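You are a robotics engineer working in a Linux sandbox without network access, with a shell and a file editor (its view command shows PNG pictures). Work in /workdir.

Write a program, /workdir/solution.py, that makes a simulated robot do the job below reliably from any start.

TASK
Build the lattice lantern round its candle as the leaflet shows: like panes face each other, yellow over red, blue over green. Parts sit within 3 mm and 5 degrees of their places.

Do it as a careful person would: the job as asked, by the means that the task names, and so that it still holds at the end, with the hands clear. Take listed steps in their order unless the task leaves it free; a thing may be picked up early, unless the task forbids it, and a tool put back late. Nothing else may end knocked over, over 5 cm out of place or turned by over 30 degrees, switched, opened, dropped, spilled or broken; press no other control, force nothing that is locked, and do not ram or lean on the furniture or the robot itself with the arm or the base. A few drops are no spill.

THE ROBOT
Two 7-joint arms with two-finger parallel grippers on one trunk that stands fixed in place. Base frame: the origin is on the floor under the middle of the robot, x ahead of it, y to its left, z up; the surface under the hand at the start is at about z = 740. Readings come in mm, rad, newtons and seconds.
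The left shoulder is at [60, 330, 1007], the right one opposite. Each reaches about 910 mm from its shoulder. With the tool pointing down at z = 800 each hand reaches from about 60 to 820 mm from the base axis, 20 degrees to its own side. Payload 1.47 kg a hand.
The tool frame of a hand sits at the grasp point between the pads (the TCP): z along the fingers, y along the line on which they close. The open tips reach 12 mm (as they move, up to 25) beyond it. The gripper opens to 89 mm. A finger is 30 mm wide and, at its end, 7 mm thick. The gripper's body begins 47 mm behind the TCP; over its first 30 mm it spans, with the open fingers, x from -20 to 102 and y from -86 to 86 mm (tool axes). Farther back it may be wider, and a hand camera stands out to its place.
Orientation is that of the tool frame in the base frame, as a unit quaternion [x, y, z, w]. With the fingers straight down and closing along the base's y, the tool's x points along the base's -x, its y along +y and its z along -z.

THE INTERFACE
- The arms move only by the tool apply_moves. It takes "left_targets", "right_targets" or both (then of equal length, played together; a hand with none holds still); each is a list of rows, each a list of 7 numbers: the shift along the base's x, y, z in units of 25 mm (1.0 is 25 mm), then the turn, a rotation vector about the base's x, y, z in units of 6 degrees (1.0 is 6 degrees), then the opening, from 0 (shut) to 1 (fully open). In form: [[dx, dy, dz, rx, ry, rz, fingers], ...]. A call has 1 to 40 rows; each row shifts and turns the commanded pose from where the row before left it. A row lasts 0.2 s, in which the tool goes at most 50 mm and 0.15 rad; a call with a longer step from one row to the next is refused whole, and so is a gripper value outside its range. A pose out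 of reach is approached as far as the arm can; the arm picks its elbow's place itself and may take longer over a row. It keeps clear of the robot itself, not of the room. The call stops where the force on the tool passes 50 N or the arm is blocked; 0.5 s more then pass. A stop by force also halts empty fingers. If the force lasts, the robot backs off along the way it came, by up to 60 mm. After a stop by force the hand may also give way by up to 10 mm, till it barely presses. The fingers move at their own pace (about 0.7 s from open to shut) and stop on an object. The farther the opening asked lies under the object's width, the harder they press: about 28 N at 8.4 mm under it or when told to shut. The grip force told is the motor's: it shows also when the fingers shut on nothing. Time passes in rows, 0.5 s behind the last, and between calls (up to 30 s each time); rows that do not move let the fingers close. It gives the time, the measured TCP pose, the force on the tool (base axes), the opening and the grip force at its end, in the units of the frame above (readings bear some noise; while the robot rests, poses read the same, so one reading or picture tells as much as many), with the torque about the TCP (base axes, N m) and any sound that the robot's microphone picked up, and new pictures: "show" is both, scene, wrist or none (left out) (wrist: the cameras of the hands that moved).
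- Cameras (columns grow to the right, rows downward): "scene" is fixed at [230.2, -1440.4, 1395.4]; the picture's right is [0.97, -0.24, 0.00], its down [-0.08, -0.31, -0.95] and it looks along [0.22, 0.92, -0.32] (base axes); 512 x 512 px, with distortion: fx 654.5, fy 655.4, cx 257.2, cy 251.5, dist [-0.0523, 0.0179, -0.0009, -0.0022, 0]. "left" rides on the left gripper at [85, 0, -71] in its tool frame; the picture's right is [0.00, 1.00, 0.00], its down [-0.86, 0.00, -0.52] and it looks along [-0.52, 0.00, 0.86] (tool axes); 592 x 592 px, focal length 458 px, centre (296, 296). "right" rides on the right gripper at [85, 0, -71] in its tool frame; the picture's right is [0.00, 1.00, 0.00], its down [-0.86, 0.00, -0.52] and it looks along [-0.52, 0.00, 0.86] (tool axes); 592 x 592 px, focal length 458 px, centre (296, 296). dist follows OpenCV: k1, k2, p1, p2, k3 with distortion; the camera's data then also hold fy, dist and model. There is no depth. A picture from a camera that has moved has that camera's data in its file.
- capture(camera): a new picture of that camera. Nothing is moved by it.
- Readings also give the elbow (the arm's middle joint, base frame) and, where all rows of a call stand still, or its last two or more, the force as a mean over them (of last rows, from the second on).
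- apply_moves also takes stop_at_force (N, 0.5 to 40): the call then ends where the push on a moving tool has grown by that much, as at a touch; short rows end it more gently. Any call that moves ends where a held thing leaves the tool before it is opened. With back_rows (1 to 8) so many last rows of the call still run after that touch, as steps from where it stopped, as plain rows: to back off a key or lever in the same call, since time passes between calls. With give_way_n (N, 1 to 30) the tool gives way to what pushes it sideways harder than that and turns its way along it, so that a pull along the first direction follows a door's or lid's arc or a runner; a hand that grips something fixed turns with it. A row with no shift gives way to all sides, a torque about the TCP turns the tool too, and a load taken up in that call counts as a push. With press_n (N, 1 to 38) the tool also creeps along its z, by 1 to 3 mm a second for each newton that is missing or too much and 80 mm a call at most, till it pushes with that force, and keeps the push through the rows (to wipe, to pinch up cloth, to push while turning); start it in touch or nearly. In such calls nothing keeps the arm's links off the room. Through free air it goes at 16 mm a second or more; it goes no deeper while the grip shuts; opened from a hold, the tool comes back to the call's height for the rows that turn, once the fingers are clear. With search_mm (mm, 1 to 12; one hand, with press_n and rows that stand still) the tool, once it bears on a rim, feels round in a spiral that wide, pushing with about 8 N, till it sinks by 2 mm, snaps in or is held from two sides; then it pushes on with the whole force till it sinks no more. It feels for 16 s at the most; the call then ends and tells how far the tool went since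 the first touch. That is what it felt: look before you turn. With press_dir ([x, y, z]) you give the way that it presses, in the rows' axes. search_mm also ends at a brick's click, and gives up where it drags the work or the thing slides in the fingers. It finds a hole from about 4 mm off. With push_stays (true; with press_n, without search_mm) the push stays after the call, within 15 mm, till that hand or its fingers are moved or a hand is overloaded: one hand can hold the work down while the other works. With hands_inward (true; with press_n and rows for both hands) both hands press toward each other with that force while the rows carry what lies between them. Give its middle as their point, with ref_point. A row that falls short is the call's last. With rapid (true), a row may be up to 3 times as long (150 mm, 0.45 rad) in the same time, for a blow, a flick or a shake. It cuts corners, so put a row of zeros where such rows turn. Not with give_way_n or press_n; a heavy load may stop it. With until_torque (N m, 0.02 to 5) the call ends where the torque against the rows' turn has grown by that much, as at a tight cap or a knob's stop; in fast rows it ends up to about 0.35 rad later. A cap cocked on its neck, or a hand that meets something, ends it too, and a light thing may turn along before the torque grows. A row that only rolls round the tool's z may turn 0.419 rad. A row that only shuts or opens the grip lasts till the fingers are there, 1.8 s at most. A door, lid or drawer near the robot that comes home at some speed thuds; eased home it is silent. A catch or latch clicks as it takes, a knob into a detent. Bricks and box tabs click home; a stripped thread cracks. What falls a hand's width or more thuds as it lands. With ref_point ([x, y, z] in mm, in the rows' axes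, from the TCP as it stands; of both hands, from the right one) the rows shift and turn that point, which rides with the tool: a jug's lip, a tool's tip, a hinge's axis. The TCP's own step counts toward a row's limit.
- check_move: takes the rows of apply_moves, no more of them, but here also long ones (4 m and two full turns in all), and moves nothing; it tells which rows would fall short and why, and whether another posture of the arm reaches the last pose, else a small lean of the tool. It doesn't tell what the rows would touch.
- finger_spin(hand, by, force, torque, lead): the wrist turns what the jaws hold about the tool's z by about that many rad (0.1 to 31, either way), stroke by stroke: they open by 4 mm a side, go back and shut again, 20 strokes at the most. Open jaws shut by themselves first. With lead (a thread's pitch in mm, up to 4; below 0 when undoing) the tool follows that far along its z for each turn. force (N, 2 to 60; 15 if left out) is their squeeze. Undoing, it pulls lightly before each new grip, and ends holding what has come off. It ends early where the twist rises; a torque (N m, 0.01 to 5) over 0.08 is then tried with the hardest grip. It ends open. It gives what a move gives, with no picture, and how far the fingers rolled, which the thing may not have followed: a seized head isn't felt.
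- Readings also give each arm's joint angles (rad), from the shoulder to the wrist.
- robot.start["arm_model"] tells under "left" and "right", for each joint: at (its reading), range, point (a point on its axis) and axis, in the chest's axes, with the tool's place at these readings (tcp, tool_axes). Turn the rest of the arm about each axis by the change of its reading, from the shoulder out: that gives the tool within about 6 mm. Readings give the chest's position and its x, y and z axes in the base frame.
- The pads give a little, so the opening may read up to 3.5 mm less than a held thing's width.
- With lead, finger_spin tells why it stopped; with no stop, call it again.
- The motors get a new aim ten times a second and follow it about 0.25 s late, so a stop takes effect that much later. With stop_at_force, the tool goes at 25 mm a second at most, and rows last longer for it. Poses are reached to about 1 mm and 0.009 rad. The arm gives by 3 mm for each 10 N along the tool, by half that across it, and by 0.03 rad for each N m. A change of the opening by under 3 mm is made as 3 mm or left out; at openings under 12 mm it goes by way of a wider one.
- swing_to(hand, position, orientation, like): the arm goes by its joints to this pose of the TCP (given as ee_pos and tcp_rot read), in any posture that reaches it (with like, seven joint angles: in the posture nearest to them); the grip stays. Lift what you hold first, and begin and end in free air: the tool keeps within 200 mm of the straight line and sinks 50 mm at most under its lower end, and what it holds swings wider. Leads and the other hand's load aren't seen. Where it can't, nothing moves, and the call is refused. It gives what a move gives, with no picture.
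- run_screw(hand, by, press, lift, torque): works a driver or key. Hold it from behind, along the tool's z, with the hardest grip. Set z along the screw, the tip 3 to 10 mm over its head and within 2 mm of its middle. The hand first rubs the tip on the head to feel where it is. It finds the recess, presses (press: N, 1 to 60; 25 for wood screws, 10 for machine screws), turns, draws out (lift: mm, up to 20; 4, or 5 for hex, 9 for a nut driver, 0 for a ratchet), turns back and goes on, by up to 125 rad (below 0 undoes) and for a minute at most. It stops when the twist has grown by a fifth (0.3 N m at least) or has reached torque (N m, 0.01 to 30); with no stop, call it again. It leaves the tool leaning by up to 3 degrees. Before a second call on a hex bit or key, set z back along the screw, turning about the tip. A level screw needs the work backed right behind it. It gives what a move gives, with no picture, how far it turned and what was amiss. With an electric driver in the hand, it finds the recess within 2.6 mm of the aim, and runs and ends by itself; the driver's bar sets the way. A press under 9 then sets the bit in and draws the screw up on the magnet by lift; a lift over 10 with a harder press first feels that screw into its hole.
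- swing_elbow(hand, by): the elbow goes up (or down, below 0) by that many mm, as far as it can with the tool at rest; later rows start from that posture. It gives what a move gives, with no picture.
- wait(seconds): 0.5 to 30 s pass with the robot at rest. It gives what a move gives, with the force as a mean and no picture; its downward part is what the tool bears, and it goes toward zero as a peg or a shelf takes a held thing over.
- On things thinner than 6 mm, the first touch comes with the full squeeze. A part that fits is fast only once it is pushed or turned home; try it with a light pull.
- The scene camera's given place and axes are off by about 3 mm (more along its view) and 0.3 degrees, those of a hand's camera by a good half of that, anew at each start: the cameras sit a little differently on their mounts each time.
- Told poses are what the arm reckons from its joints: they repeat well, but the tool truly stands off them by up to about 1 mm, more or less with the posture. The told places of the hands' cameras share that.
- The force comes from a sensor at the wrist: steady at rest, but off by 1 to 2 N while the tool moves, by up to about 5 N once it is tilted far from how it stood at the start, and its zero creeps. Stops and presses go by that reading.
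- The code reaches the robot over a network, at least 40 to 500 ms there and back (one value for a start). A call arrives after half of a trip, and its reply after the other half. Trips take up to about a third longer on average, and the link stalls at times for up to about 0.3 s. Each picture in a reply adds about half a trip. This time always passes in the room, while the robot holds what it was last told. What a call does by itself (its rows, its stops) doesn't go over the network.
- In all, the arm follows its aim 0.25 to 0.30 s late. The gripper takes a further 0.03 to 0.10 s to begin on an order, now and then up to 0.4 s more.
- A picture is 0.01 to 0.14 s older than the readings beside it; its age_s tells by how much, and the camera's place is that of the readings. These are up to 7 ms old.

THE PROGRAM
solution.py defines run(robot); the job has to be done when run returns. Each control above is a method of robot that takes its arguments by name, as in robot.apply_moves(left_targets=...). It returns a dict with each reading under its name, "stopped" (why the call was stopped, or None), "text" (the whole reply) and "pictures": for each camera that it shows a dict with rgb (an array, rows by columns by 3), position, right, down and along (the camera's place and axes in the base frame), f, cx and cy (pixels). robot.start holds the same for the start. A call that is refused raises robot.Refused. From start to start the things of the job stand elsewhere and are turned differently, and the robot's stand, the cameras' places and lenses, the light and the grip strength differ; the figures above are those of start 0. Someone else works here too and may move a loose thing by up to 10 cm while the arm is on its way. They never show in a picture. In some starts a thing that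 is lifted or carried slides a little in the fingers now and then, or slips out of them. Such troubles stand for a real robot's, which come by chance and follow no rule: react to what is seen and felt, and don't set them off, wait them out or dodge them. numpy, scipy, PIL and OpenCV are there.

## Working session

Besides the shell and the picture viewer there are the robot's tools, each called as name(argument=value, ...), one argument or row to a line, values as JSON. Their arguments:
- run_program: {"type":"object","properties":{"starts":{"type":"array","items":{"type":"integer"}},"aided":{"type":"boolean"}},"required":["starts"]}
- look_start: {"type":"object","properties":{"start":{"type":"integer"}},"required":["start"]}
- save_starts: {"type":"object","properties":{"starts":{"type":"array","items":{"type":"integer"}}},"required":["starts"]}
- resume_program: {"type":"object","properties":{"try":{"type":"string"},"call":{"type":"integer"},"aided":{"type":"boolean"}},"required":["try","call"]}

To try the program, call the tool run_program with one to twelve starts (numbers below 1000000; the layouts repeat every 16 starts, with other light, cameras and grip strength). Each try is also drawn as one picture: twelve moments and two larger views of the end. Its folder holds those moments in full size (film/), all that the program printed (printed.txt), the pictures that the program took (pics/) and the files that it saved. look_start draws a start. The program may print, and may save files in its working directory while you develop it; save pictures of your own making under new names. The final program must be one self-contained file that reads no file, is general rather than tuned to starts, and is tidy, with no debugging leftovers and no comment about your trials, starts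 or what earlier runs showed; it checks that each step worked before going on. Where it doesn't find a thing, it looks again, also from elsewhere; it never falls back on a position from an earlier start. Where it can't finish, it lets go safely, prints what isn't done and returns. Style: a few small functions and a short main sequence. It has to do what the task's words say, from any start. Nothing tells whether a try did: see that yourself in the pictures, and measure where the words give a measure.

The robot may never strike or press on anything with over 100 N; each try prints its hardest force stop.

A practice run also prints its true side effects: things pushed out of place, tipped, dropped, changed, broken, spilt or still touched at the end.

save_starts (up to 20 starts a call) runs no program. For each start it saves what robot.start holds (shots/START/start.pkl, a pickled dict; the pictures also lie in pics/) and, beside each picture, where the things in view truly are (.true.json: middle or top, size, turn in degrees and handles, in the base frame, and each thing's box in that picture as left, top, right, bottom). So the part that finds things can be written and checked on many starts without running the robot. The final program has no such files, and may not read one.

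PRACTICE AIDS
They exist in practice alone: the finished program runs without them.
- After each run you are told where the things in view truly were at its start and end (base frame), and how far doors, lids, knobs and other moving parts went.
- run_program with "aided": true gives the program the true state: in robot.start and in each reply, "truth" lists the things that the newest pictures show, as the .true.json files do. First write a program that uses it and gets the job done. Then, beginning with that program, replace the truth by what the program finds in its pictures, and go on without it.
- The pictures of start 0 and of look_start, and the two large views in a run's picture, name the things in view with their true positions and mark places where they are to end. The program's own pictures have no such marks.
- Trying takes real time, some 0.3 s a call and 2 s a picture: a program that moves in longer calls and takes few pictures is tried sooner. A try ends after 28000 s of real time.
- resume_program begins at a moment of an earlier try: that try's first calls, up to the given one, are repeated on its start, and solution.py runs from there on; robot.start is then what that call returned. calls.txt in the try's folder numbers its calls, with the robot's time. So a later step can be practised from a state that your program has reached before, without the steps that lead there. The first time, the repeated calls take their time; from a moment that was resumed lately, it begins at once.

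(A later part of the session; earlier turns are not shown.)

```bash
cd /workdir; cat dev/p4_find.py dev/p5_arm.py
```

```text
# ------------------------------------------------------------ finding things

SEEN, SURE = 0.25, 0.4
CELL = 2.0
MAP_CORNER, MAP_SIZE = np.array([220.0, -700.0]), (380, 700)


def colour_map(views, colour, height, blockers=Boxes()):
    """How well the pictures agree, for each cell of a level plane, that the colour is there."""
    plane = np.array([[CELL, 0, MAP_CORNER[0]], [0, CELL, MAP_CORNER[1]], [0, 0, height], [0, 0, 1]])
    sums = 0
    for view in views:
        lens = np.array([[view.focal, 0, view.centre[0], 0], [0, view.focal, view.centre[1], 0], [0, 0, 1, 0]])
        free = view.uncovered(blockers + view.hands)
        sums = sums + cv2.warpPerspective(np.dstack([view.mask(colour) * free, free]), lens @ inv(view.pose) @ plane,
                                          MAP_SIZE, flags=cv2.INTER_LINEAR | cv2.WARP_INVERSE_MAP)
    return (sums[..., 0] / (sums[..., 1] + 0.7)) ** 2


def widest_patch(votes):
    """The connected patch of a map that stretches farthest from left to right."""
    cells = cv2.morphologyEx(np.uint8(votes > 0.25), cv2.MORPH_OPEN, np.ones((3, 3)))
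    count, labels, sizes, _ = cv2.connectedComponentsWithStats(cells)
    return labels == max(range(1, count), key=lambda label: sizes[label, cv2.CC_STAT_HEIGHT], default=-1)


def find_table(views):
    """A map of how far each cell lies inside the table's edge."""
    top = np.uint8(widest_patch(colour_map(views, "table", TABLE) - 0.15))
    cv2.fillConvexPoly(top, cv2.convexHull(cv2.findNonZero(top)), 1)
    return CELL * (cv2.distanceTransform(top, cv2.DIST_L2, 3) - cv2.distanceTransform(1 - top, cv2.DIST_L2, 3))


def find_leaflet(views):
    """The room that the leaning leaflet takes, from the white line of its foot."""
    between_arms = np.abs(MAP_CORNER[1] + CELL * np.arange(MAP_SIZE[1]))[:, None] < 520
    sheet = widest_patch(colour_map(views, "white", TABLE + 8) * between_arms)
    rows = np.flatnonzero(sheet.any(1))
    if len(rows) * CELL < 200:
        return Boxes()
    front = np.column_stack([MAP_CORNER + CELL * np.column_stack([sheet[rows].argmax(1), rows]), 0 * rows])
    lines = [shift(a) @ turn(Z, heading(b - a) - 90) for a, b in itertools.combinations(front[::8], 2)]
    line = max(lines, key=lambda line: (np.abs(carry(inv(line), front)[:, 0]) < 5).sum())
    across, along, _ = carry(inv(line), front).T
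    middle = np.median(along[np.abs(across) < 5])
    return Boxes.around(box((-12, 30), 235, (-10, 310))).at(line @ shift(0, middle, TABLE + 8) @ turn(Y, 32))


def stencil(shape, pose, height):
    """The shape's section at a height, less a border round it."""
    reach = int(length(shape.corners).max() / CELL) + 6
    y, x = np.mgrid[-reach:reach + 1, -reach:reach + 1] * CELL
    cells = np.column_stack([x.ravel(), y.ravel(), np.full(x.size, height)])
    inside = np.float32(shape.contains(carry(inv(pose), cells), -0.8)).reshape(x.shape)
    border = cv2.dilate(inside, np.ones((11, 11))) - cv2.dilate(inside, np.ones((3, 3)))
    return inside / inside.sum() - border / border.sum()


def guesses(views, kind, count, blockers, where, ground):
    """The likeliest poses of parts that rest near the height of ground, each with its score."""
    for rest, period, share in kind.rests:
        heights = carry(rest, kind.shape.corners)[:, 2]
        rest, level = shift(0, 0, ground - heights.min()) @ rest, ground + share * np.ptp(heights)
        votes = colour_map(views, kind.colour, level, blockers)
        poses = [turn(Z, yaw) @ rest for yaw in range(0, period, 6)]
        scores = np.array([cv2.filter2D(votes, -1, stencil(kind.shape, pose, level)) for pose in poses])
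        best = scores.max(0) * where
        for _ in range(count):
            _, score, _, (column, row) = cv2.minMaxLoc(best)
            if score > 0.08:
                place = shift(*(MAP_CORNER + [CELL * column, CELL * row]), 0)
                yield place @ poses[scores[:, row, column].argmax()], score
            cv2.circle(best, (column, row), 14, 0, -1)


def levelled(pose):
    """The pose with its most nearly vertical axis made vertical."""
    axis = max((sign * axis for axis in pose[:3, :3].T for sign in (1, -1)), key=lambda axis: axis[2])
    return about(shift(pos(pose)), turn(unit(np.cross(axis, Z)), angle(axis, Z))) @ pose


def measure(views, kind, starts, blockers):
    """The pose, near one of the starts, that agrees best with the pictures, and how well it does."""
    results, leeway = [], [4, 4, 4, 5, 5, 0.01 if kind is CANDLE else 5]
    for start in starts:
        rough = fit(views, kind, start, start, leeway, blockers, (10, 7, 5))
        for pose in [start] + [rough @ other for other in [UPRIGHT, *kind.lookalikes]]:
            pose = fit(views, kind, pose, pose, leeway, blockers, (5, 3, 2))
            if difference(pose, levelled(pose))[1] < 3:
                pose = fit(views, kind, levelled(pose), shift(pos(pose)), [2, 2, 2, 0.01, 0.01, 1], blockers, (2,))
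            results.append((pose, agreement(views, kind, pose, blockers)))
    return max(results, key=lambda result: result[1])


def find(views, kind, count, blockers, where, ground=TABLE + 7):
    """Up to so many parts of a kind, the clearest first."""
    results, parts = [], []
    for guess, likelihood in guesses(views, kind, count + 2, blockers, where, ground):
        near = [view for view in views if view.shows(carry(guess, kind.shape.filling), view.hands).mean() > 0.4]
        pose, score = measure(near, kind, [guess], blockers)
        if score > SEEN:
            results.append((score * likelihood, Part(kind, pose)))
    for _, part in sorted(results, key=lambda result: -result[0]):
        if part.bulk.gap(blockers + bulk_of(parts)) > -3:
            parts.append(part)
    return parts[:count]


def wick_contrast(views, pose, blockers):
    """How clearly a thin line stands out from the top of a candle at this pose."""
    wick, contrasts = np.outer([23.5, 24.5, 25.5, 26.5], Z), [0.0]
    for view in views:
        hidden = CANDLE.shape.hit(wick, unit(pos(inv(pose) @ view.pose) - wick)).any()
        if not hidden and view.shows(carry(pose, wick), blockers + view.hands).all():
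            pixels = view.project(carry(pose, wick))
            across = unit(pixels[-1] - pixels[0]) @ [[0, 1], [-1, 0]] * view.focal / length(pos(view.pose) - pos(pose))
            profile = sample(view.smooth, pixels[:, None] + np.outer(np.arange(-3, 3.1, 0.25), across)).mean(0)
            left, right = profile[6:-6] - profile[:-12], profile[6:-6] - profile[12:]
            contrasts.append((np.minimum(abs(left), abs(right)) * (left * right > 0)).sum(1).max())
    return max(contrasts)


# ------------------------------------------------------------------ the arms

WIDE_OPEN = 88.8
DOWN = turn(Y, 180)


class Setback(Exception):
    """A step did not work out, and may be tried again after a new look."""


def tip(opening):
    """How far the fingers reach beyond the TCP."""
    return np.interp(opening, [0, 20, 40, 55, 70, 80, 89], [24.6, 25.2, 24.1, 22, 18.7, 15.5, 12])


def hand_bulk(narrow, wide, margin=0.0):
    """The room that a hand takes while its fingers go from one opening to another."""
    inner, outer, end = narrow / 2, wide / 2 + margin, max(tip(narrow), tip(wide))
    finger = [box(15 + margin, (inner, outer + 7), (end - 41, end)),
              box(8 + margin, (inner + 7, outer + 13), (end - 41, end - 9)),
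              box(15 + margin, (inner + 2, outer + 22), (end - 56, end - 41)),
              box(15 + margin, (10, max(56 + margin, outer + 45)), (-70, end - 56))]
    body = [box(20 + margin, 56, (-72, -45)), box(38, 56, (-200, -72)), box((-58, -30), 18, (-135, -85)),
            box((20, 75), 25, (-110, -72)), box((72, 110), 28, (-110, -60)), box(120, 120, (-330, -200))]
    return Boxes.around(*finger, *[piece * [1, -1, 1] for piece in finger], *body)


def fingertips_shape():
    """The ends of the wide open fingers: a rubber pad on a slightly larger plate."""
    layers = [hull(box(half, y, (-20, end - 2)), box(half - 2, y, (-20, end))) + [0.4, 0, 0]
              for half, y, end in [(14.7, (44.4, 46.4), 9.4), (15.6, (46.4, 51.4), 10.4)]]
    return Shape(*layers, *[layer * [1, -1, 1] for layer in layers])


class Arm:
    """An arm with its hand and camera. Its pose is that of the point between the pads."""

    def __init__(self, robot, side):
        self.robot, self.side, self.sign = robot, side, 1 if side == "left" else -1
        self.shoulder = np.array(robot.start["chest position"]) + [60, 330 * self.sign, 0]
        self.aim = self.read(robot.start)
        self.told_mount = self.mount = inv(self.aim) @ camera_pose(robot.start["pictures"][side])
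        self.pad_offset = np.eye(4)
        self.table_tint = None
        self.fingers = WIDE_OPEN
        self.hold = None

    def read(self, reply):
        self.opening = reply[f"{self.side}_opening"]
        pose = shift(reply[f"{self.side}_ee_pos"])
        pose[:3, :3] = Rotation.from_quat(reply[f"{self.side}_tcp_rot"]).as_matrix()
        return pose

    @property
    def pose(self):
        return self.aim @ self.pad_offset

    @property
    def bulk(self):
        return hand_bulk(self.opening, self.opening).at(self.pose)

    def distance(self, pose):
        return length((pos(pose) - self.shoulder)[:2])

    def wrist(self, pose):
        return pos(pose) - 247 * pose[:3, 2] - self.shoulder

    def spare_reach(self, pose):
        wrist = self.wrist(pose)
        along = wrist @ pose[:3, 2]
        return 643 - np.hypot(along, np.sqrt(wrist @ wrist - along ** 2) - 76)

    def roll(self, pose):
        """The last joint's angle at a pose that points down: 180 is the middle of its range."""
        ahead = np.cross(pose[:3, 1], Z) - pose[:3, 0]
        return self.sign * (heading(ahead) - heading(self.wrist(pose))) % 360

    def reaches(self, pose):
        return self.spare_reach(pose) > 0 and abs(self.roll(pose) - 180) < 155

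    def down_at(self, point, roll):
        return shift(point) @ turn(Z, heading(point - self.shoulder) + self.sign * roll) @ DOWN

    def leant(self, pose, pivot):
        """The pose, leant about a point as far as the arm needs to reach it."""
        axis = unit(np.cross(pivot - self.shoulder, Z))
        poses = [about(shift(pivot), turn(axis, lean)) @ pose for lean in range(0, 46, 3)]
        return next((pose for pose in poses if self.spare_reach(pose) > 4), poses[-1])

    def posture(self, pose):
        """Joint angles, with the elbow up, that about give a pose that points down."""
        wrist = self.wrist(pose)
        out, up = length(wrist[:2]) - 76, wrist[2]
        upper, lower, span = 297.7, 351.2, min(np.hypot(out, up), 645)
        shoulder = np.arctan2(out, up) - np.arccos((upper ** 2 + span ** 2 - lower ** 2) / (2 * upper * span)) - 0.177
        elbow = np.pi - np.arccos((upper ** 2 + lower ** 2 - span ** 2) / (2 * upper * lower)) + 0.4
        return [np.radians(-self.sign * heading(wrist)), shoulder, 0, elbow, 0, np.pi - shoulder - elbow,
                np.radians(self.roll(pose) - 180)]

    def swing(self, pose, posture=None):
        """Goes to a pose by the joints, through free air."""
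        goal = pose @ inv(self.pad_offset)
        try:
            reply = self.robot.swing_to(hand=self.side, position=pos(goal).tolist(),
                                        orientation=Rotation.from_matrix(goal[:3, :3]).as_quat().tolist(),
                                        like=[float(joint) for joint in posture or self.posture(pose)])
        except self.robot.Refused as refusal:
            raise Setback(f"the {self.side} arm cannot get there ({refusal})") from None
        if not self.arrived(reply, goal):
            raise Setback(f"the {self.side} arm stopped short ({reply['stopped']})")

    def move(self, pose, step=20.0, touch=None):
        """Goes straight to a pose. With touch it ends at that force, and tells whether it did."""
        goal = pose @ inv(self.pad_offset)
        way, spin = pos(goal) - pos(self.aim), rotvec(goal @ inv(self.aim))
        count = min(40, 1 + int(max(length(way) / step, length(spin) / 5)))
        row = [*(way / count / 25).tolist(), *(spin / count / 6).tolist(), min(1.0, float(self.fingers) / WIDE_OPEN)]
        guard = {"stop_at_force": touch} if touch else {}
        try:
            reply = self.robot.apply_moves(**{f"{self.side}_targets": [row] * count}, **guard)
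        except self.robot.Refused as refusal:
            raise Setback(f"the {self.side} arm cannot get there ({refusal})") from None
        if not self.arrived(reply, goal) and not (touch and reply["stopped"]):
            raise Setback(f"the {self.side} arm stopped short ({reply['stopped'] or 'out of reach'})")
        return bool(reply["stopped"])

    def arrived(self, reply, goal):
        reached = self.read(reply)
        there = not reply["stopped"] and "out of reach" not in reply["text"]
        self.aim = goal if there else reached
        return not reply["stopped"] and difference(reached, goal)[0] < 8

    def feel(self, pose, force=8):
        return self.move(pose, step=4, touch=force)

    def set_fingers(self, opening):
        if opening != self.fingers:
            self.fingers = opening
            self.move(self.pose)

    def holding(self):
        return self.hold is not None and abs(self.opening - self.hold.grip.width + 0.5) < 2.8

    def release(self):
        opening, self.hold = self.hold.grip.opening, None
        self.set_fingers(opening)


# ------------------------------------------------------------- ways to grip

@dataclass
class Grip:
    """A way to hold a part: the tool's pose in the part's frame, and what it costs to use it.

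    A sideways grip takes a part that lies, to pass it to the other hand. A pane at
    the end of the arm's reach is first rocked toward the robot in its slot.
    """
    tool: np.ndarray
    rock: np.ndarray
    width: float
    opening: float
    depth: float
    sideways: bool
    cost: float


@dataclass
class Hold:
    """A part in a hand: its pose in the tool's frame, and where it was taken from."""
    kind: Kind
    grip: Grip
    pose: np.ndarray
    origin: np.ndarray


def either_way(*sizes):
    return (0, *sizes, *[-size for size in sizes])


def grips(tips, along, closing, width, depth, backs, slides=(0,), pitches=either_way(8, 16), rocks=(0,),
          turns=2, cost=0):
    """Grips with the fingertips at a point, or somewhat back from it, beside it or leaning."""
    site = shift(tips)
    site[:3, :3] = np.column_stack([np.cross(closing, along), closing, along])
    return [Grip(site @ shift(slide, 0, -back - 0.26 * abs(pitch)) @ spin @ turn(Y, pitch) @ shift(0, 0, -tip(width)),
                 about(shift(0, 0, -22), turn(X, rock)), width, width + 13 + 1.5 * abs(rock), depth - back,
                 along[2] == 0, cost + 80 * back / depth + abs(slide) + abs(pitch) + 4 * abs(rock))
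            for back, slide, pitch, rock, spin in itertools.product(backs, slides, pitches, rocks, spins(turns))]


PANE_GRIPS = (grips((0, 0, 5), -Z, Y, 4, 19, (0, 4, 8), pitches=either_way(6), rocks=either_way(4, 7, 10))
              + grips((0, -1, 0), -Y, X, 69, 3, (0,), either_way(12), pitches=(0,)))
GRIPS = {
    BASE: grips((0, 0, 1.5), -Z, Y, 39, 7.5, (0,), pitches=either_way(5, 10), turns=12),
    CANDLE: (grips((0, 0, -8), -Z, Y, 30, 30, (0, 5, 9, 13, 17), turns=1)
             + grips((0, -12, -16), -Y, X, 30, 27, (0, 4, 8), either_way(4, 8))),
    POST: (grips((0, 0, 26), -Z, Y, 20, 42, (0,), pitches=either_way(8, 16, 24), turns=1)
           + grips((0, -8.5, -8), -Y, X, 20, 18.5, (0, 3, 6), either_way(15))),
    RAIL: (grips((0, 0, -5.7), -Z, Y, 12, 12.7, (0, 1, 2.5, 4, 6), either_way(6, 12), either_way(8, 16, 24), turns=1)
           + grips((0, -4.8, 0), -Y, X, 69, 10.8, (0, 1, 2.5), either_way(5, 10))
           + grips((33, -4.8, 0), -Y, Z, 14, 10.8, (0, 1, 2.5), cost=25)),
    FRAME: grips((0, 40.5, -5.5), -Z, Y, 25, 12.5, (0, 1.5, 3), either_way(8), either_way(8)),
    ROOF: grips((0, 0, 28.5), -Z, Y, 20.5, 23.5, (0,), turns=12),
    **{kind: PANE_GRIPS for kind in PANES},
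}
```

```bash
cd /workdir; cat dev/p6_bench.py; cat dev/rec.py dev/build.sh
```

```text
# ----------------------------------------------------------------- the bench

EASY_REACH = 640.0
# Places of the left hand, and rolls, from which it overlooks its half of the table.
OUTLOOKS = [(430, 470, 70), (650, 470, 85), (690, 320, 180), (650, 130, 290), (430, 130, 300), (440, 330, 335)]


def find_board(parts, slots, span, holder):
    """The room taken by the board in whose slots these parts stand."""
    standing = [part.pose for part in parts if abs(part.pose[2, 2]) > 0.95]
    places, slots = np.reshape([pos(pose) * [1, 1, 0] for pose in standing], (-1, 3)), np.array(slots, float)

    def misses(frame):
        return length(places[:, None] - carry(frame, slots))

    if len(standing) < 2:
        return Boxes()
    frame = max((shift(place) @ turn(Z, wrap(heading(pose[:, 0]), 90)) @ shift(-slot)
                 for place, pose in zip(places, standing) for slot in slots), key=lambda f: (misses(f) < 12).sum())
    seen, slot = np.nonzero(misses(frame) < 12)
    a, b = places[seen] - places[seen].mean(0), slots[slot] - slots[slot].mean(0)
    yaw = heading([(a * b).sum(), np.cross(b, a)[:, 2].sum()])
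    frame = shift(places[seen].mean(0) + TABLE * Z) @ turn(Z, yaw) @ shift(-slots[slot].mean(0))
    return Boxes.around(box(span, 120, (0, 10)), *[box(*holder, (10, 21)) + slot for slot in slots]).at(frame)


class Bench:
    """The two arms and what is known of the things on the table."""

    def __init__(self, robot):
        self.arms = [Arm(robot, "left"), Arm(robot, "right")]
        self.random = np.random.default_rng(0)
        self.table = self.likely = self.base = None
        self.leaflet = self.boards = Boxes()
        self.loose, self.seated = [], []

    def other(self, arm):
        return self.arms[arm is self.arms[0]]

    def nearest_arm(self, pose):
        return min(self.arms, key=lambda arm: arm.distance(pose))

    def lantern(self, but=None):
        """The room taken by the base and the parts on it."""
        if self.base is None or but is self.base:
            return Boxes()
        return self.base.bulk + bulk_of(place for place in self.seated if place is not but).at(self.base.pose)

    def things(self, but=None):
        return self.leaflet + self.lantern(but) + bulk_of(part for part in self.loose if part is not but)

    def blockers(self, but=None):
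        """What may hide a part from a camera."""
        return self.things(but) + self.boards.at(shift(0, 0, -2))

    def obstacles(self, arm, but=None):
        """What a hand has to keep clear of."""
        table = Boxes.around(box((250, 1200), 900, (TABLE - 50, TABLE)))
        return self.things(but) + self.boards + table + self.other(arm).bulk

    def margin(self, point):
        """How far inside the table's edge a point lies."""
        return sample(self.table, (point[None, None, :2] - MAP_CORNER) / CELL).item()

    def aloft(self, arm, pose):
        """The pose above this one at which the hand, with what it holds, passes over everything."""
        top = TABLE + (208 if any(place.kind is ROOF for place in self.seated) else 155)
        other = self.other(arm)
        if other.hold:
            top = max(top, other.pose[2, 3] + max(60, 110 * other.pose[2, 0]))
        points = carry(arm.hold.pose, arm.hold.kind.shape.corners) if arm.hold else 25 * Z[None]
        raised = lifted(pose, max(0, top + 28 - carry(pose, points)[:, 2].min()))
        return arm.leant(raised, carry(raised, points).mean(0) * [1, 1, 0] + (top + 28) * Z)

    def rise(self, arm):
        pose = self.aloft(arm, arm.pose)
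        if pose[2, 3] > arm.pose[2, 3] + 5:
            arm.move(pose)

    def travel(self, arm, pose):
        """Brings the hand over a pose, with the other one out of its way."""
        if not self.other(arm).hold:
            self.park(self.other(arm))
        self.rise(arm)
        arm.swing(self.aloft(arm, pose))

    def park(self, arm):
        place = arm.shoulder + [300, 70 * arm.sign, 70]
        if length(pos(arm.pose) - place) > 20:
            self.rise(arm)
            arm.swing(arm.down_at(place, 250))

    def look(self, arm):
        arm.move(arm.pose)
        picture = arm.robot.capture(camera=arm.side)["pictures"][arm.side]
        return View(picture, arm, arm.bulk + self.other(arm).bulk)

    def look_round(self, arm, point, rolls=(90, 270), back=0.0, higher=0.0):
        """Pictures of a point from several sides."""
        if not arm.hold:
            arm.set_fingers(WIDE_OPEN)
        views = []
        for roll in sorted(rolls, reverse=bool(arm.roll(arm.pose) > 180)):
            pose = arm.down_at(point, roll) @ shift(back, 0, 0)
            pose[2, 3] = max(TABLE + 208, point[2] + 120) + higher
            self.travel(arm, arm.leant(pose, point))
            views.append(self.look(arm))
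        return views

    def survey(self, scatter=0.0):
        """Pictures of the whole table, from places that are scattered by so much."""
        views = []
        for arm in self.arms:
            self.rise(arm)
            arm.set_fingers(WIDE_OPEN)
            for x, y, roll in OUTLOOKS + scatter * self.random.uniform(-1, 1, (len(OUTLOOKS), 3)):
                self.travel(arm, arm.down_at(np.array([x, y * arm.sign, TABLE + 310]), np.clip(roll, 25, 335)))
                views.append(self.look(arm))
            if arm.table_tint is None:
                arm.table_tint = table_tint(views[-len(OUTLOOKS):])
        return views

    def find_base(self, views, blockers):
        found = find(views, BASE, 1, blockers, self.likely, TABLE)
        if not found:
            raise Setback("the base is not to be seen")
        before = self.base or found[0]
        self.base = Part(BASE, min((found[0].pose @ likeness for likeness in BASE.likenesses),
                                   key=lambda pose: difference(pose, before.pose)[1]))

    def find_parts(self, views):
        """Finds the base and the parts that are not yet on it."""
        self.find_base(views, self.leaflet)
        self.loose = []
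        wanted = [place.kind for step in STEPS for place in step if place not in self.seated]
        for kind in (FRAME, ROOF, POST, CANDLE, BLUE, YELLOW, GREEN, RED, RAIL):
            if kind in wanted:
                self.loose += find(views, kind, wanted.count(kind), self.things(), self.likely)

    def doubt(self, part):
        """Makes the place of a part that a close look did not bear out less likely in later searches."""
        spot = np.ones_like(self.likely)
        cv2.circle(spot, np.int32((pos(part.pose)[:2] - MAP_CORNER) / CELL).tolist(), 8, 0.6, -1)
        self.likely *= spot


def table_tint(views):
    """The tints of the table, as those of most of what is bright in front of the robot."""
    points = np.mgrid[450:720:8, -450:450:8, TABLE:TABLE + 1].reshape(3, -1).T
    found = np.vstack([sample(tints(view.rgb), view.project(points)[None])[0][view.shows(points, view.hands)]
                       for view in views])
    return np.median(found[found[:, 2] > np.percentile(found[:, 2], 90) - 0.5], 0)


def calibrate(bench, arm):
    """Measures how the camera and the pads truly sit on the wrist, by looking at the base from all sides."""
    middle = pos(bench.base.pose)
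    views = bench.look_round(arm, middle, (40, 220)) + bench.look_round(arm, middle, (130, 310), higher=80)
    bench.find_base(views, bench.leaflet)
    base, mount, blockers = bench.base.pose, arm.told_mount, bench.things(but=bench.base)
    sights = [(view, BASE.shape, BASE.colour, blockers + view.hands,
               lambda x, tool=view.tool: inv(tool @ mount @ nudge(x[:6])) @ base @ nudge(x[6:])) for view in views]
    fingertips = fingertips_shape()
    sights += [(view, fingertips, "black", Boxes(), lambda x: inv(mount @ nudge(x[:6])) @ shift(x[12:]))
               for view in views]
    x = align(sights, [1.5, 1.5, 3, 0.17, 0.17, 0.17, 5, 5, 5, 2, 2, 3, 0.8, 1.2, 0.4], (14, 10, 6, 3, 2, 2))
    arm.mount, arm.pad_offset, bench.base.pose = mount @ nudge(x[:6]), shift(x[12:]), base @ nudge(x[6:])
    if min(agreement([view], BASE, bench.base.pose, blockers) for view in views) < SURE:
        raise Setback("the pictures of the base do not agree")


def take_stock(bench):
    """Finds the table, the leaflet, the parts and their boards, and calibrates the cameras."""
    views = bench.survey(scatter=0 if bench.table is None else 40)
    bench.table, bench.leaflet = find_table(views), find_leaflet(views)
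    bench.likely = ramp(bench.table, -50, 40)
    bench.find_parts(views)
    for arm in reversed(bench.arms):
        calibrate(bench, arm)
    bench.find_parts(views)
    if len(bench.loose) < sum(map(len, STEPS)):
        bench.find_parts(views + bench.survey(scatter=50))
    posts, panes = ([part for part in bench.loose if part.kind in kinds] for kinds in ([POST], PANES))
    bench.boards = (find_board(posts, [(0, y, 0) for y in (-84, -28, 28, 84)], (-257, 33), (12, 12))
                    + find_board(panes, [(x, y, 0) for x in (-60, -20, 20, 60) for y in (-55, 55)], (-207, 83), (9, 45)))




# ======== development recorder
import pickle as _pk, builtins as _bi, traceback as _tb, time as _tm
np.set_printoptions(suppress=True,precision=1,linewidth=200)
_F=open('out.txt','w');_V=[];_C=[];_S={'clock':0,'truth':None,'n':0,'depth':0}
def _log(*a): _bi.print('%4d %5.0f'%(_S['n'],_S['clock']),*a,file=_F,flush=True)
def print(*a): _log('PRINT',*a);_bi.print(*[str(x)[:130] for x in a])
def _p(T): return '%s y%.1f t%.1f'%(pos(T),heading(T[:,0]),angle(T[:3,2],Z))
def _err(kind,T):
    c=[t for t in _S['truth'] or [] if kind.name in t['name']]
    if not c: return ''
    t=min(c,key=lambda t:length(np.array(t['centre'])-pos(T)));d=pos(T)-t['centre']-9.5*Z*(kind is BASE)
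    return 'ERR %s %.0f tilt%d'%(d,wrap(heading(T[:,0])-t['yaw'],90),t['tilt']) if length(d)<30 else ''
def _enc(a):
    if isinstance(a,View): return ('V',a.idx,_enc(a.hands))
    if isinstance(a,Boxes): return ('B',np.float32(a.middles),np.float32(a.axes),np.float32(a.halves))
    if isinstance(a,Kind): return ('K',a.name)
    if isinstance(a,Part): return ('P',a.kind.name,a.pose.copy())
    if isinstance(a,list): return [_enc(b) for b in a]
    return a
def _state(b): return dict(base=_enc(b.base),loose=_enc(b.loose),seated=_enc(b.seated),leaflet=_enc(b.leaflet),boards=_enc(b.boards))
def _rec(name,*a): _C.append((name,_S['n'],_enc(list(a)),_state(_S['bench']),_S['truth']));return len(_C)-1
class _Robot:
    def __init__(s,r): s.r=r;s.start=r.start;s.Refused=r.Refused
    def __getattr__(s,n):
        def f(**k):
            try: d=getattr(s.r,n)(**k)
            except s.r.Refused as e: _log('REFUSED',n,{a:np.round(b,2).tolist() for a,b in k.items() if a in('position','orientation','like')},str(e)[:200]);raise
            _S['n']+=1;_S['clock']=d.get('clock',_S['clock']);_S['truth']=d.get('truth') or _S['truth']
            if n!='capture':
                h=k.get('hand') or ('left' if 'left_targets' in k else 'right')
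                ex=[l[:170] for l in d['text'].split('\n') if not l.startswith(('left_','right_','chest','clock')) and l.strip() and 'as much as was asked' not in l and 'joints allow' not in l]
                if ex or d['stopped']: _log('  !',n[:5],h[0],np.array(d[h+'_ee_pos']),'F',np.array(d[h+'_contact_force']),'op',d[h+'_opening'],ex)
                if n=='swing_to':
                    dq=np.abs(np.array(d[h+'_joint angles'])-k['like']).max();e=np.array(d[h+'_ee_pos'])-k['position']
                    if dq>.7 or length(e)>2 or _S['n']<12: _log('  swing',h[0],np.array(k['position']),e,np.round(d[h+'_joint angles'],2).tolist(),np.round(k['like'],2).tolist())
            return d
        return f
def _wrap(name,after,cls=None):
    o=getattr(cls,name) if cls else globals()[name]
    def f(*a,**k):
        _S[name]=_S.get(name,0)+1;pre=_PRE[name](*a) if name in _PRE else None
        try: r=o(*a,**k)
        finally: _S[name]-=1
        after(r,*a) if pre is None else after(r,pre,*a)
        return r
    setattr(cls,name,f) if cls else globals().__setitem__(name,f)
_PRE={'sight_held':lambda b,a,v:(a.hold.pose.copy(),_rec('held',v,a.hold.kind,a.hold.pose.copy(),a.pad_offset)),'sight_lantern':lambda b,v,h=Boxes():(b.base.pose.copy(),_rec('lantern',v,h),_S.__setitem__('ag',[])),
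      'install':lambda b,p:_log('=====',p.kind.name,pos(p.pose)),'__init__':lambda b,r:_S.__setitem__('bench',b),'check_step':lambda b,s:_log('===== check'),'find_parts':lambda b,v:(_rec('parts',v),)}
_wrap('__init__',lambda *a:0,Bench);_wrap('install',lambda *a:0);_wrap('check_step',lambda *a:0);_wrap('find',lambda *a:0)
def _a(v,b,arm): v.idx=len(_V);_V.append(dict(side=arm.side,tool=v.tool,focal=v.focal,centre=v.centre,n=_S['n'],aim=arm.aim))
_wrap('look',_a,Bench)
def _a(r,views,kind,starts,bl):
    if not _S.get('find'): _log(' measure #%d'%_rec('measure',views,kind,starts,bl,r[0]),kind.name,_p(r[0]),'d%.1f s%.2f'%(difference(r[0],starts[0])[0],r[1]),_err(kind,r[0]))
_wrap('measure',_a)
def _a(r,views,kind,pose,bl):
    _S.setdefault('ag',[]).append(round(float(r),2))
    if _S.get('grasp'): _log(' last look #%d'%_rec('last',views,kind,pose,bl),_p(pose),'s%.2f'%r,_err(kind,pose))
_wrap('agreement',_a)
_wrap('wick_contrast',lambda r,*a:_log(' wick %.0f'%r))
_wrap('grasp',lambda r,b,a,p,g,T:_log(' grasped',a.side,'op',a.opening,'cost %.0f depth %.1f side %d lean %.0f roll %.0f'%(g.cost,g.depth,g.sideways,angle(a.pose[:3,2],-Z),a.roll(a.pose))))
_wrap('choose_grip',lambda r,*a:r or _log(' NO GRIP'))
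_wrap('offering',lambda r,*a:_log(' offer',pos(r[0]),r[1][6]))
def _a(r,pre,b,a,v):
    T=v.tool@a.pad_offset;_log(' held #%d'%pre[1],pos(a.hold.pose)-pos(pre[0]),rotvec(a.hold.pose@inv(pre[0])),'s%.2f'%max(_S['ag'][-6:]),_err(a.hold.kind,T@a.hold.pose))
_wrap('sight_held',_a)
_wrap('sight_lantern',lambda r,pre,b,*a:_log(' lantern #%d'%pre[1],r,pos(b.base.pose)-pos(pre[0]),rotvec(b.base.pose@inv(pre[0])),_S['ag'],_err(BASE,b.base.pose)))
def _a(r,arm,pose,force=0):
    if arm.hold or r: _log(' feel',r,'above goal %.1f'%(arm.pose[2,3]-pose[2,3]-5*bool(_S.get('lower_into'))))
_wrap('feel',_a,Arm);_wrap('lower_into',lambda r,*a:r or _log(' NOT HOME'))
_wrap('calibrate',lambda r,b,a:_log('calib',a.side,pos(inv(a.told_mount)@a.mount),rotvec(inv(a.told_mount)@a.mount).round(2).tolist(),'pad',pos(a.pad_offset),_p(b.base.pose),_S['ag'][-4:],_err(BASE,b.base.pose)))
_wrap('find_parts',lambda r,pre,b,v:_log('parts #%d'%pre[0],len(b.loose),'base',_p(b.base.pose),' '.join('%s(%.0f,%.0f,%.0f|%.0f)'%(p.kind.name[:3],*pos(p.pose),angle(p.pose[:3,2],Z)) for p in b.loose)),Bench)
_run=run
def run(robot):
    t=_tm.process_time()
    try: _run(_Robot(robot))
    except Exception: _log(_tb.format_exc());_bi.print(_tb.format_exc()[-600:])
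    finally:
        _log('cpu',_tm.process_time()-t)
        _pk.dump(dict(views=_V,calls=_C,cams={a.side:(a.told_mount,a.mount,a.table_tint,a.pad_offset) for a in _S['bench'].arms}),open('rec.pkl','wb'))
#!/bin/bash
# build.sh [clean|extra files]
cd /workdir/dev; cat p[1-7]_*.py > core.py
if [ "$1" = clean ]; then cp core.py ../solution.py; else cat core.py "$@" rec.py > ../solution.py; fi
python3 -c "import time;t=time.time();import core;print('ok',round(time.time()-t,1))"; wc -l ../solution.py
```

```bash
cd /workdir; cat dev/p7_job.py
```

```text
# ---------------------------------------------------------------- picking up

def inspect(bench, arm, part):
    """Measures a part from close by. One that the other hand holds may have slid in it."""
    views, blockers = bench.look_round(arm, pos(part.pose)), bench.blockers(but=part)
    giver = bench.other(arm)
    slides = itertools.product((0, 7), (0, 6, 12)) if giver.hold else [(0, 0)]
    starts = [shift(out * giver.pose[:3, 2] - down * Z) @ part.pose for out, down in slides]
    pose, score = measure(views, part.kind, starts, blockers)
    if score < SURE + 0.1 or abs(pose[2, 2]) < 0.98:
        views += bench.look_round(arm, pos(part.pose), (30, 180))
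        pose, score = measure(views, part.kind, starts + [pose], blockers)
    if score < SURE:
        bench.doubt(part)
        raise Setback(f"the {part.kind.name} is not where it was seen")
    if part.kind is CANDLE and abs(pose[2, 2]) < 0.7:
        pose = max((pose, pose @ turn(Y, 180)), key=lambda end: wick_contrast(views, end, blockers))
    part.pose = pose


def has_room(tool, grip, margin, obstacles):
    """Whether a hand can come down to a pose, and open and shut there."""
    hand = hand_bulk(grip.width, grip.opening, margin)
    return all(hand.at(lifted(tool, height)).gap(obstacles) > 0.3 for height in (0, 35, 90))


def entry(place):
    """How far above its place a part first meets what guides it."""
    if place.kind in (RAIL, *PANES):
        return 124 - carry(place.pose, place.kind.shape.corners)[:, 2].min()
    return 13


def seating(bench, arm, grip, place):
    """The best of the like poses in which a part can be set in its place with this grip, if there is one."""
    options, obstacles = [], bench.things()
    for likeness in place.kind.likenesses:
        tool = bench.base.pose @ place.pose @ likeness @ grip.tool
        above = lifted(tool, entry(place) + 5)
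        if likeness[2, 2] > 0 and arm.reaches(above) and has_room(tool, grip, 1, obstacles):
            options.append((abs(arm.roll(tool) - 180) - 4 * min(arm.spare_reach(above), 40), place.pose @ likeness))
    return min(options, key=lambda option: option[0])[1] if options else None


def choose_grip(bench, arm, part, place):
    """The best grip for which there is room, and the like pose of the part that it refers to."""
    options, obstacles = [], bench.obstacles(arm, but=part)
    for likeness, grip in itertools.product(part.kind.likenesses, GRIPS[part.kind]):
        pose = part.pose @ likeness
        tool = pose @ grip.rock @ grip.tool
        if tool[2, 2] < -0.8 and arm.reaches(lifted(tool, grip.depth + 12)):
            cost = grip.cost + angle(tool[:3, 2], -Z) / 2 + abs(arm.roll(tool) - 180) / 30
            options += [(cost, 4, grip, pose, tool), (cost + 10, 1, grip, pose, tool)]
    for _, margin, grip, pose, tool in sorted(options, key=lambda option: option[0]):
        if has_room(tool, grip, margin, obstacles):
            if place is None or grip.sideways or seating(bench, arm, grip, place) is not None:
                return grip, pose
    return None


def grasp(bench, arm, part, grip, pose):
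    """Shuts the hand on a part, after a last look from just above it."""
    reach = grip.rock @ grip.tool
    arm.set_fingers(grip.opening)
    bench.travel(arm, pose @ reach)
    arm.move(arm.leant(lifted(pose @ reach, grip.depth + 22), pos(pose)), step=15)
    views, blockers = [bench.look(arm)], bench.blockers(but=part)
    seen = fit(views, part.kind, pose, shift(pos(pose)), [1.5, 1.5, 0.1, 0.05, 0.05, 0.5], blockers, (7, 4, 2))
    if difference(seen, pose)[0] > 4 or agreement(views, part.kind, seen, blockers) < SEEN:
        raise Setback(f"the {part.kind.name} has moved")
    tool = seen @ reach
    arm.move(lifted(tool, grip.depth + 6), step=8)
    if arm.feel(tool, force=6):
        if arm.pose[2, 3] > tool[2, 3] + 0.4 * grip.depth:
            raise Setback(f"the fingers met something on their way to the {part.kind.name}")
        arm.move(lifted(arm.pose, 1))
    arm.set_fingers(0)
    arm.hold = Hold(part.kind, grip, inv(arm.pose) @ seen @ grip.rock, seen @ grip.rock)
    if not arm.holding():
        raise Setback(f"the fingers did not shut on the {part.kind.name}")
    bench.loose = [other for other in bench.loose if other is not part]


def lift(bench, arm):
    """Draws what the hand holds straight out of its holder, and raises it."""
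    arm.move(lifted(arm.pose, 25), step=6)
    bench.rise(arm)
    check_hold(arm)


def check_hold(arm):
    if not arm.holding():
        raise Setback(f"the {arm.hold.kind.name} has slipped out of the fingers")


def offering(bench, giver):
    """A level pose over the table in which a hand holds its part upright, and the posture for it."""
    level = turn(X, 90 * giver.sign) @ turn(Z, 90 * giver.sign)
    roll = max((-180, -90, 0, 90), key=lambda roll: (level @ turn(Z, -roll * giver.sign) @ giver.hold.pose)[2, 2])
    hand, things = hand_bulk(0, WIDE_OPEN), bench.things()
    options = []
    for x, y, height in itertools.product(range(420, 601, 30), range(0, 181, 30), range(190, 311, 20)):
        pose = shift(x, y * giver.sign, TABLE + height) @ level @ turn(Z, -roll * giver.sign)
        if bench.other(giver).distance(pose) < EASY_REACH:
            aside = length((pos(pose) - pos(bench.base.pose))[:2])
            options.append((height - min(bench.margin(pos(pose)), 120) - min(aside, 110), pose))
    for _, pose in sorted(options, key=lambda option: option[0]):
        if min(hand.at(pose @ shift(0, 0, -back)).gap(things) for back in (0, 70)) > 15:
            return pose, [0.17, 0.21, 0.02, 2.28, 1.72, 1.45, 0.64 + np.radians(roll)]
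    raise Setback("there is no room to pass the part from hand to hand")


def pass_over(bench, giver, place):
    """Turns a part upright that was taken lying, and has the other hand take it from above."""
    taker = bench.other(giver)
    pose, posture = offering(bench, giver)
    high = TABLE + 330 - pose[2, 3]
    giver.move(giver.leant(lifted(giver.pose, 70), pos(giver.pose)))
    giver.swing(lifted(pose, high), posture)
    giver.move(pose)
    check_hold(giver)
    part = Part(place.kind, giver.pose @ giver.hold.pose)
    inspect(bench, taker, part)
    choice = choose_grip(bench, taker, part, place)
    if not choice or choice[0].sideways:
        raise Setback(f"the other hand cannot take the {place.kind.name}")
    grasp(bench, taker, part, *choice)
    taker.hold.origin = None
    giver.release()
    giver.move(giver.pose @ shift(0, 0, -70), step=12)
    giver.move(lifted(giver.pose @ shift(0, 0, -90), high))
    bench.park(giver)
    return taker


def fetch(bench, place):
    """Takes up a part for this place, and returns the arm that holds it upright."""
    parts = [part for part in bench.loose if part.kind is place.kind]
    if not parts:
        raise Setback(f"no {place.kind.name} is to be seen")
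    for part in sorted(parts, key=lambda part: bench.nearest_arm(part.pose).distance(part.pose)):
        arm = bench.nearest_arm(part.pose)
        inspect(bench, arm, part)
        choice = choose_grip(bench, arm, part, place)
        if choice:
            grasp(bench, arm, part, *choice)
            lift(bench, arm)
            return pass_over(bench, arm, place) if arm.hold.grip.sideways else arm
    make_room(bench, parts[0])
    raise Setback(f"there was no room to take the {place.kind.name}")


# -------------------------------------------------------------- setting down

def free_spots(bench, part):
    """Poses on the bare table, near both arms, that leave room round a part; the nearest first."""
    flat = levelled(part.pose)
    flat[:3, 3] = 0
    corners, others = carry(flat, part.kind.shape.corners), bench.things(but=part) + bench.boards
    spots = [shift(x, y, TABLE - corners[:, 2].min()) @ flat for x in range(380, 660, 10) for y in range(-200, 201, 10)]
    for spot in sorted(spots, key=lambda spot: length(pos(spot) - pos(part.pose))):
        if (max(arm.distance(spot) for arm in bench.arms) < EASY_REACH - 5
                and bench.margin(pos(spot)) > length(corners).max()
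                and Part(part.kind, spot).bulk.gap(others) > 22):
            yield spot


def put_down(bench, arm, pose):
    """Lowers the held part onto a pose under it, and lets go."""
    tool = pose @ inv(arm.hold.pose)
    arm.move(lifted(tool, min(40, arm.pose[2, 3] - tool[2, 3])), step=15)
    arm.feel(lifted(tool, -4), force=12)
    arm.release()
    arm.move(lifted(arm.pose, 40), step=10)
    bench.rise(arm)


def put_away(bench, arm):
    """Puts the held part back where it came from, or else on a free spot."""
    spot = arm.hold.origin
    if spot is None:
        spot = next(free_spots(bench, Part(arm.hold.kind, arm.pose @ arm.hold.pose)), None)
    if spot is None:
        raise Setback("there is no free spot on the table")
    bench.travel(arm, spot @ inv(arm.hold.pose))
    put_down(bench, arm, spot)


def make_room(bench, hemmed_in):
    """Sets a part that cannot be taken as it should on a free spot, or else its nearest neighbour."""
    for part in sorted(bench.loose, key=lambda part: part.bulk.gap(hemmed_in.bulk))[:3]:
        arm = bench.nearest_arm(part.pose)
        if part.kind not in (POST, *PANES) and choose_grip(bench, arm, part, None):
            inspect(bench, arm, part)
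            choice = choose_grip(bench, arm, part, None)
            if choice:
                grasp(bench, arm, part, *choice)
                lift(bench, arm)
                arm.hold.origin = None
                put_away(bench, arm)
                return


def bring_base_near(bench):
    """Carries the base by its ring to where both arms reach all of it, unless it stands there."""
    base = bench.base
    if max(arm.distance(base.pose) for arm in bench.arms) < EASY_REACH + 5 and angle(base.pose[:3, 2], Z) < 2:
        return
    arm, others = bench.nearest_arm(base.pose), bench.things(but=base)
    inspect(bench, arm, base)
    choice = choose_grip(bench, arm, base, None)
    spot = next((spot for spot in free_spots(bench, base)
                 if all(base.bulk.at(shift(share * (pos(spot) - pos(base.pose)) + 12 * Z)).gap(others) > 0
                        for share in (0.2, 0.4, 0.6, 0.8))), None)
    if not choice or spot is None:
        raise Setback("the base cannot be brought nearer")
    grasp(bench, arm, base, choice[0], choice[1])
    spot = spot @ inv(base.pose) @ choice[1]
    arm.move(lifted(arm.pose, 20), step=5)
    arm.feel(lifted(spot @ inv(arm.hold.pose), arm.hold.origin[2, 3] + 20 - spot[2, 3]))
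    base.pose = arm.pose @ arm.hold.pose
    base.pose[2, 3] = spot[2, 3]
    put_down(bench, arm, base.pose)
    inspect(bench, arm, base)
    if difference(base.pose, spot)[0] > 8:
        raise Setback("the base did not get to its spot")


# ------------------------------------------------------------------ building

def sight_held(bench, arm, view):
    """Measures how the part sits in the fingers, for it may have slid down in them."""
    hold, blockers = arm.hold, bench.things()
    tool = view.tool @ arm.pad_offset
    frame = shift(carry(tool, 15 * Z)) @ turn(Z, heading(tool[:, 1]) - 90)
    leeway = [0.5, 0.3, 5, 1.5 if hold.kind is FRAME else 0.3, 1, 3 if hold.kind is ROOF else 0.3]
    results = []
    for slide in (0, 4, 8, 12, 16, -4):
        pose = fit([view], hold.kind, lifted(tool @ hold.pose, -slide), frame, leeway, blockers, (5, 3, 2))
        results.append((agreement([view], hold.kind, pose, blockers) - 0.001 * abs(slide), inv(tool) @ pose))
    hold.pose = max(results, key=lambda result: result[0])[1]


def sight_lantern(bench, views, hiding=Boxes()):
    """Measures where the lantern stands, and tells whether that is still where it stood."""
    before = bench.base.pose
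    wooden = [(place.kind, before @ place.pose, bench.blockers(but=place) + hiding)
              for place in bench.seated if place.kind in (POST, FRAME)]
    on_base = bench.blockers(but=bench.base) + bulk_of(bench.seated).at(before) + hiding
    wooden.append((BASE, before, on_base))
    sights = [sight for kind, pose, blockers in wooden for sight in sights_of(views, kind, pose, before, blockers)]
    change = about(before, nudge(align(sights, [2, 2, 0.5, 0.15, 0.15, 1], (8, 5, 3, 2))))
    scores = [agreement(views, kind, change @ pose, blockers) for kind, pose, blockers in wooden]
    if max(scores) < SURE + 0.05 or difference(change @ before, before)[0] > 5:
        return False
    bench.base.pose = change @ before
    return True


def sight(bench, arm):
    """Looks at the held part and the lantern. A lantern that has moved is found again, and False returned."""
    view = bench.look(arm)
    check_hold(arm)
    sight_held(bench, arm, view)
    held = arm.hold.kind.shape.bulk.at(arm.pad_offset @ arm.hold.pose)
    if sight_lantern(bench, [view], held.at(view.tool)):
        return True
    views = bench.look_round(arm, pos(bench.base.pose), (60, 180, 300), back=20, higher=80)
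    for view in views:
        view.hands += held.at(view.tool)
    bench.find_base(views, bench.things(but=bench.base))
    return False


def lower_into(bench, arm, place, offset):
    """Lowers the held part into its place, and tells whether it went home."""
    goal = seating(bench, arm, arm.hold.grip, place)
    if goal is None:
        raise Setback(f"the place of the {place.kind.name} is out of reach")

    def tool(height):
        return shift(*offset, height) @ bench.base.pose @ goal @ inv(arm.hold.pose)

    bench.travel(arm, tool(0) @ shift(-25, 0, 0))
    if not sight(bench, arm):
        return False
    arm.move(bench.aloft(arm, tool(0)))
    arm.move(tool(entry(place) + 16), step=15)
    if not sight(bench, arm):
        return False
    arm.move(tool(entry(place) + 10), step=5)
    touched = arm.feel(tool(-5), force=10)
    check_hold(arm)
    if touched and arm.pose[2, 3] > tool(2.5)[2, 3]:
        sight_held(bench, arm, bench.look(arm))
    if arm.pose[2, 3] < tool(2.5)[2, 3]:
        return True
    arm.move(tool(entry(place) + 10), step=6)
    return False


def install(bench, place):
    """Fetches a part and sets it in its place."""
    arm = fetch(bench, place)
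    for offset in [(0, 0), (0, 0), (1.5, 0), (-1.5, 0), (0, 1.5), (0, -1.5)]:
        if lower_into(bench, arm, place, offset):
            depth = arm.hold.grip.depth
            arm.release()
            bench.seated.append(place)
            arm.move(lifted(arm.pose, max(depth + 5, entry(place))), step=12)
            return
    raise Setback(f"the {place.kind.name} does not go into its place")


def check_step(bench, step):
    """Looks at the lantern from all sides. A part that is not in its place counts as loose again."""
    arm = min(bench.arms, key=lambda arm: difference(arm.pose, bench.base.pose)[0])
    views = bench.look_round(arm, carry(bench.base.pose, step[0].pose[2, 3] * Z), (45, 135, 225, 315), back=35)
    if not sight_lantern(bench, views):
        raise Setback("the lantern has moved")
    for place in step:
        goal = bench.base.pose @ place.pose
        pose, score = measure(views, place.kind, [goal], bench.blockers(but=place))
        if score < SEEN or length(pos(pose) - pos(goal)) > 3:
            bench.seated.remove(place)
            raise Setback(f"the {place.kind.name} is not in its place")


def do_step(bench, step):
    for place in step:
        if place not in bench.seated:
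            if not bench.seated:
                bring_base_near(bench)
            install(bench, place)
    check_step(bench, step)


def free_hands(bench):
    """Puts down whatever is held, and takes both hands out of the way."""
    for arm in sorted(bench.arms, key=lambda arm: arm.holding()):
        with suppress(Setback):
            if arm.holding():
                put_away(bench, arm)
        with suppress(Setback):
            if arm.hold:
                arm.release()
            bench.park(arm)


def persist(bench, action, *arguments, tries=8):
    """Does an action; after a setback it frees the hands, looks for the parts anew and tries again."""
    for attempt in range(tries):
        try:
            if attempt and action is not take_stock:
                bench.find_parts(bench.survey(scatter=min(20 * attempt, 60)))
            return action(bench, *arguments)
        except Setback as setback:
            print(f"Setback: {setback}.")
            free_hands(bench)
    raise Setback("too many setbacks")


def run(robot):
    bench = Bench(robot)
    try:
        persist(bench, take_stock)
        for step in STEPS:
            persist(bench, do_step, step)
        print("The lantern is built.")
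    except Setback:
        missing = [place.kind.name for step in STEPS for place in step if place not in bench.seated]
        print("Not done: " + (", ".join(missing) or "the last check of the lantern") + ".")
    free_hands(bench)
```

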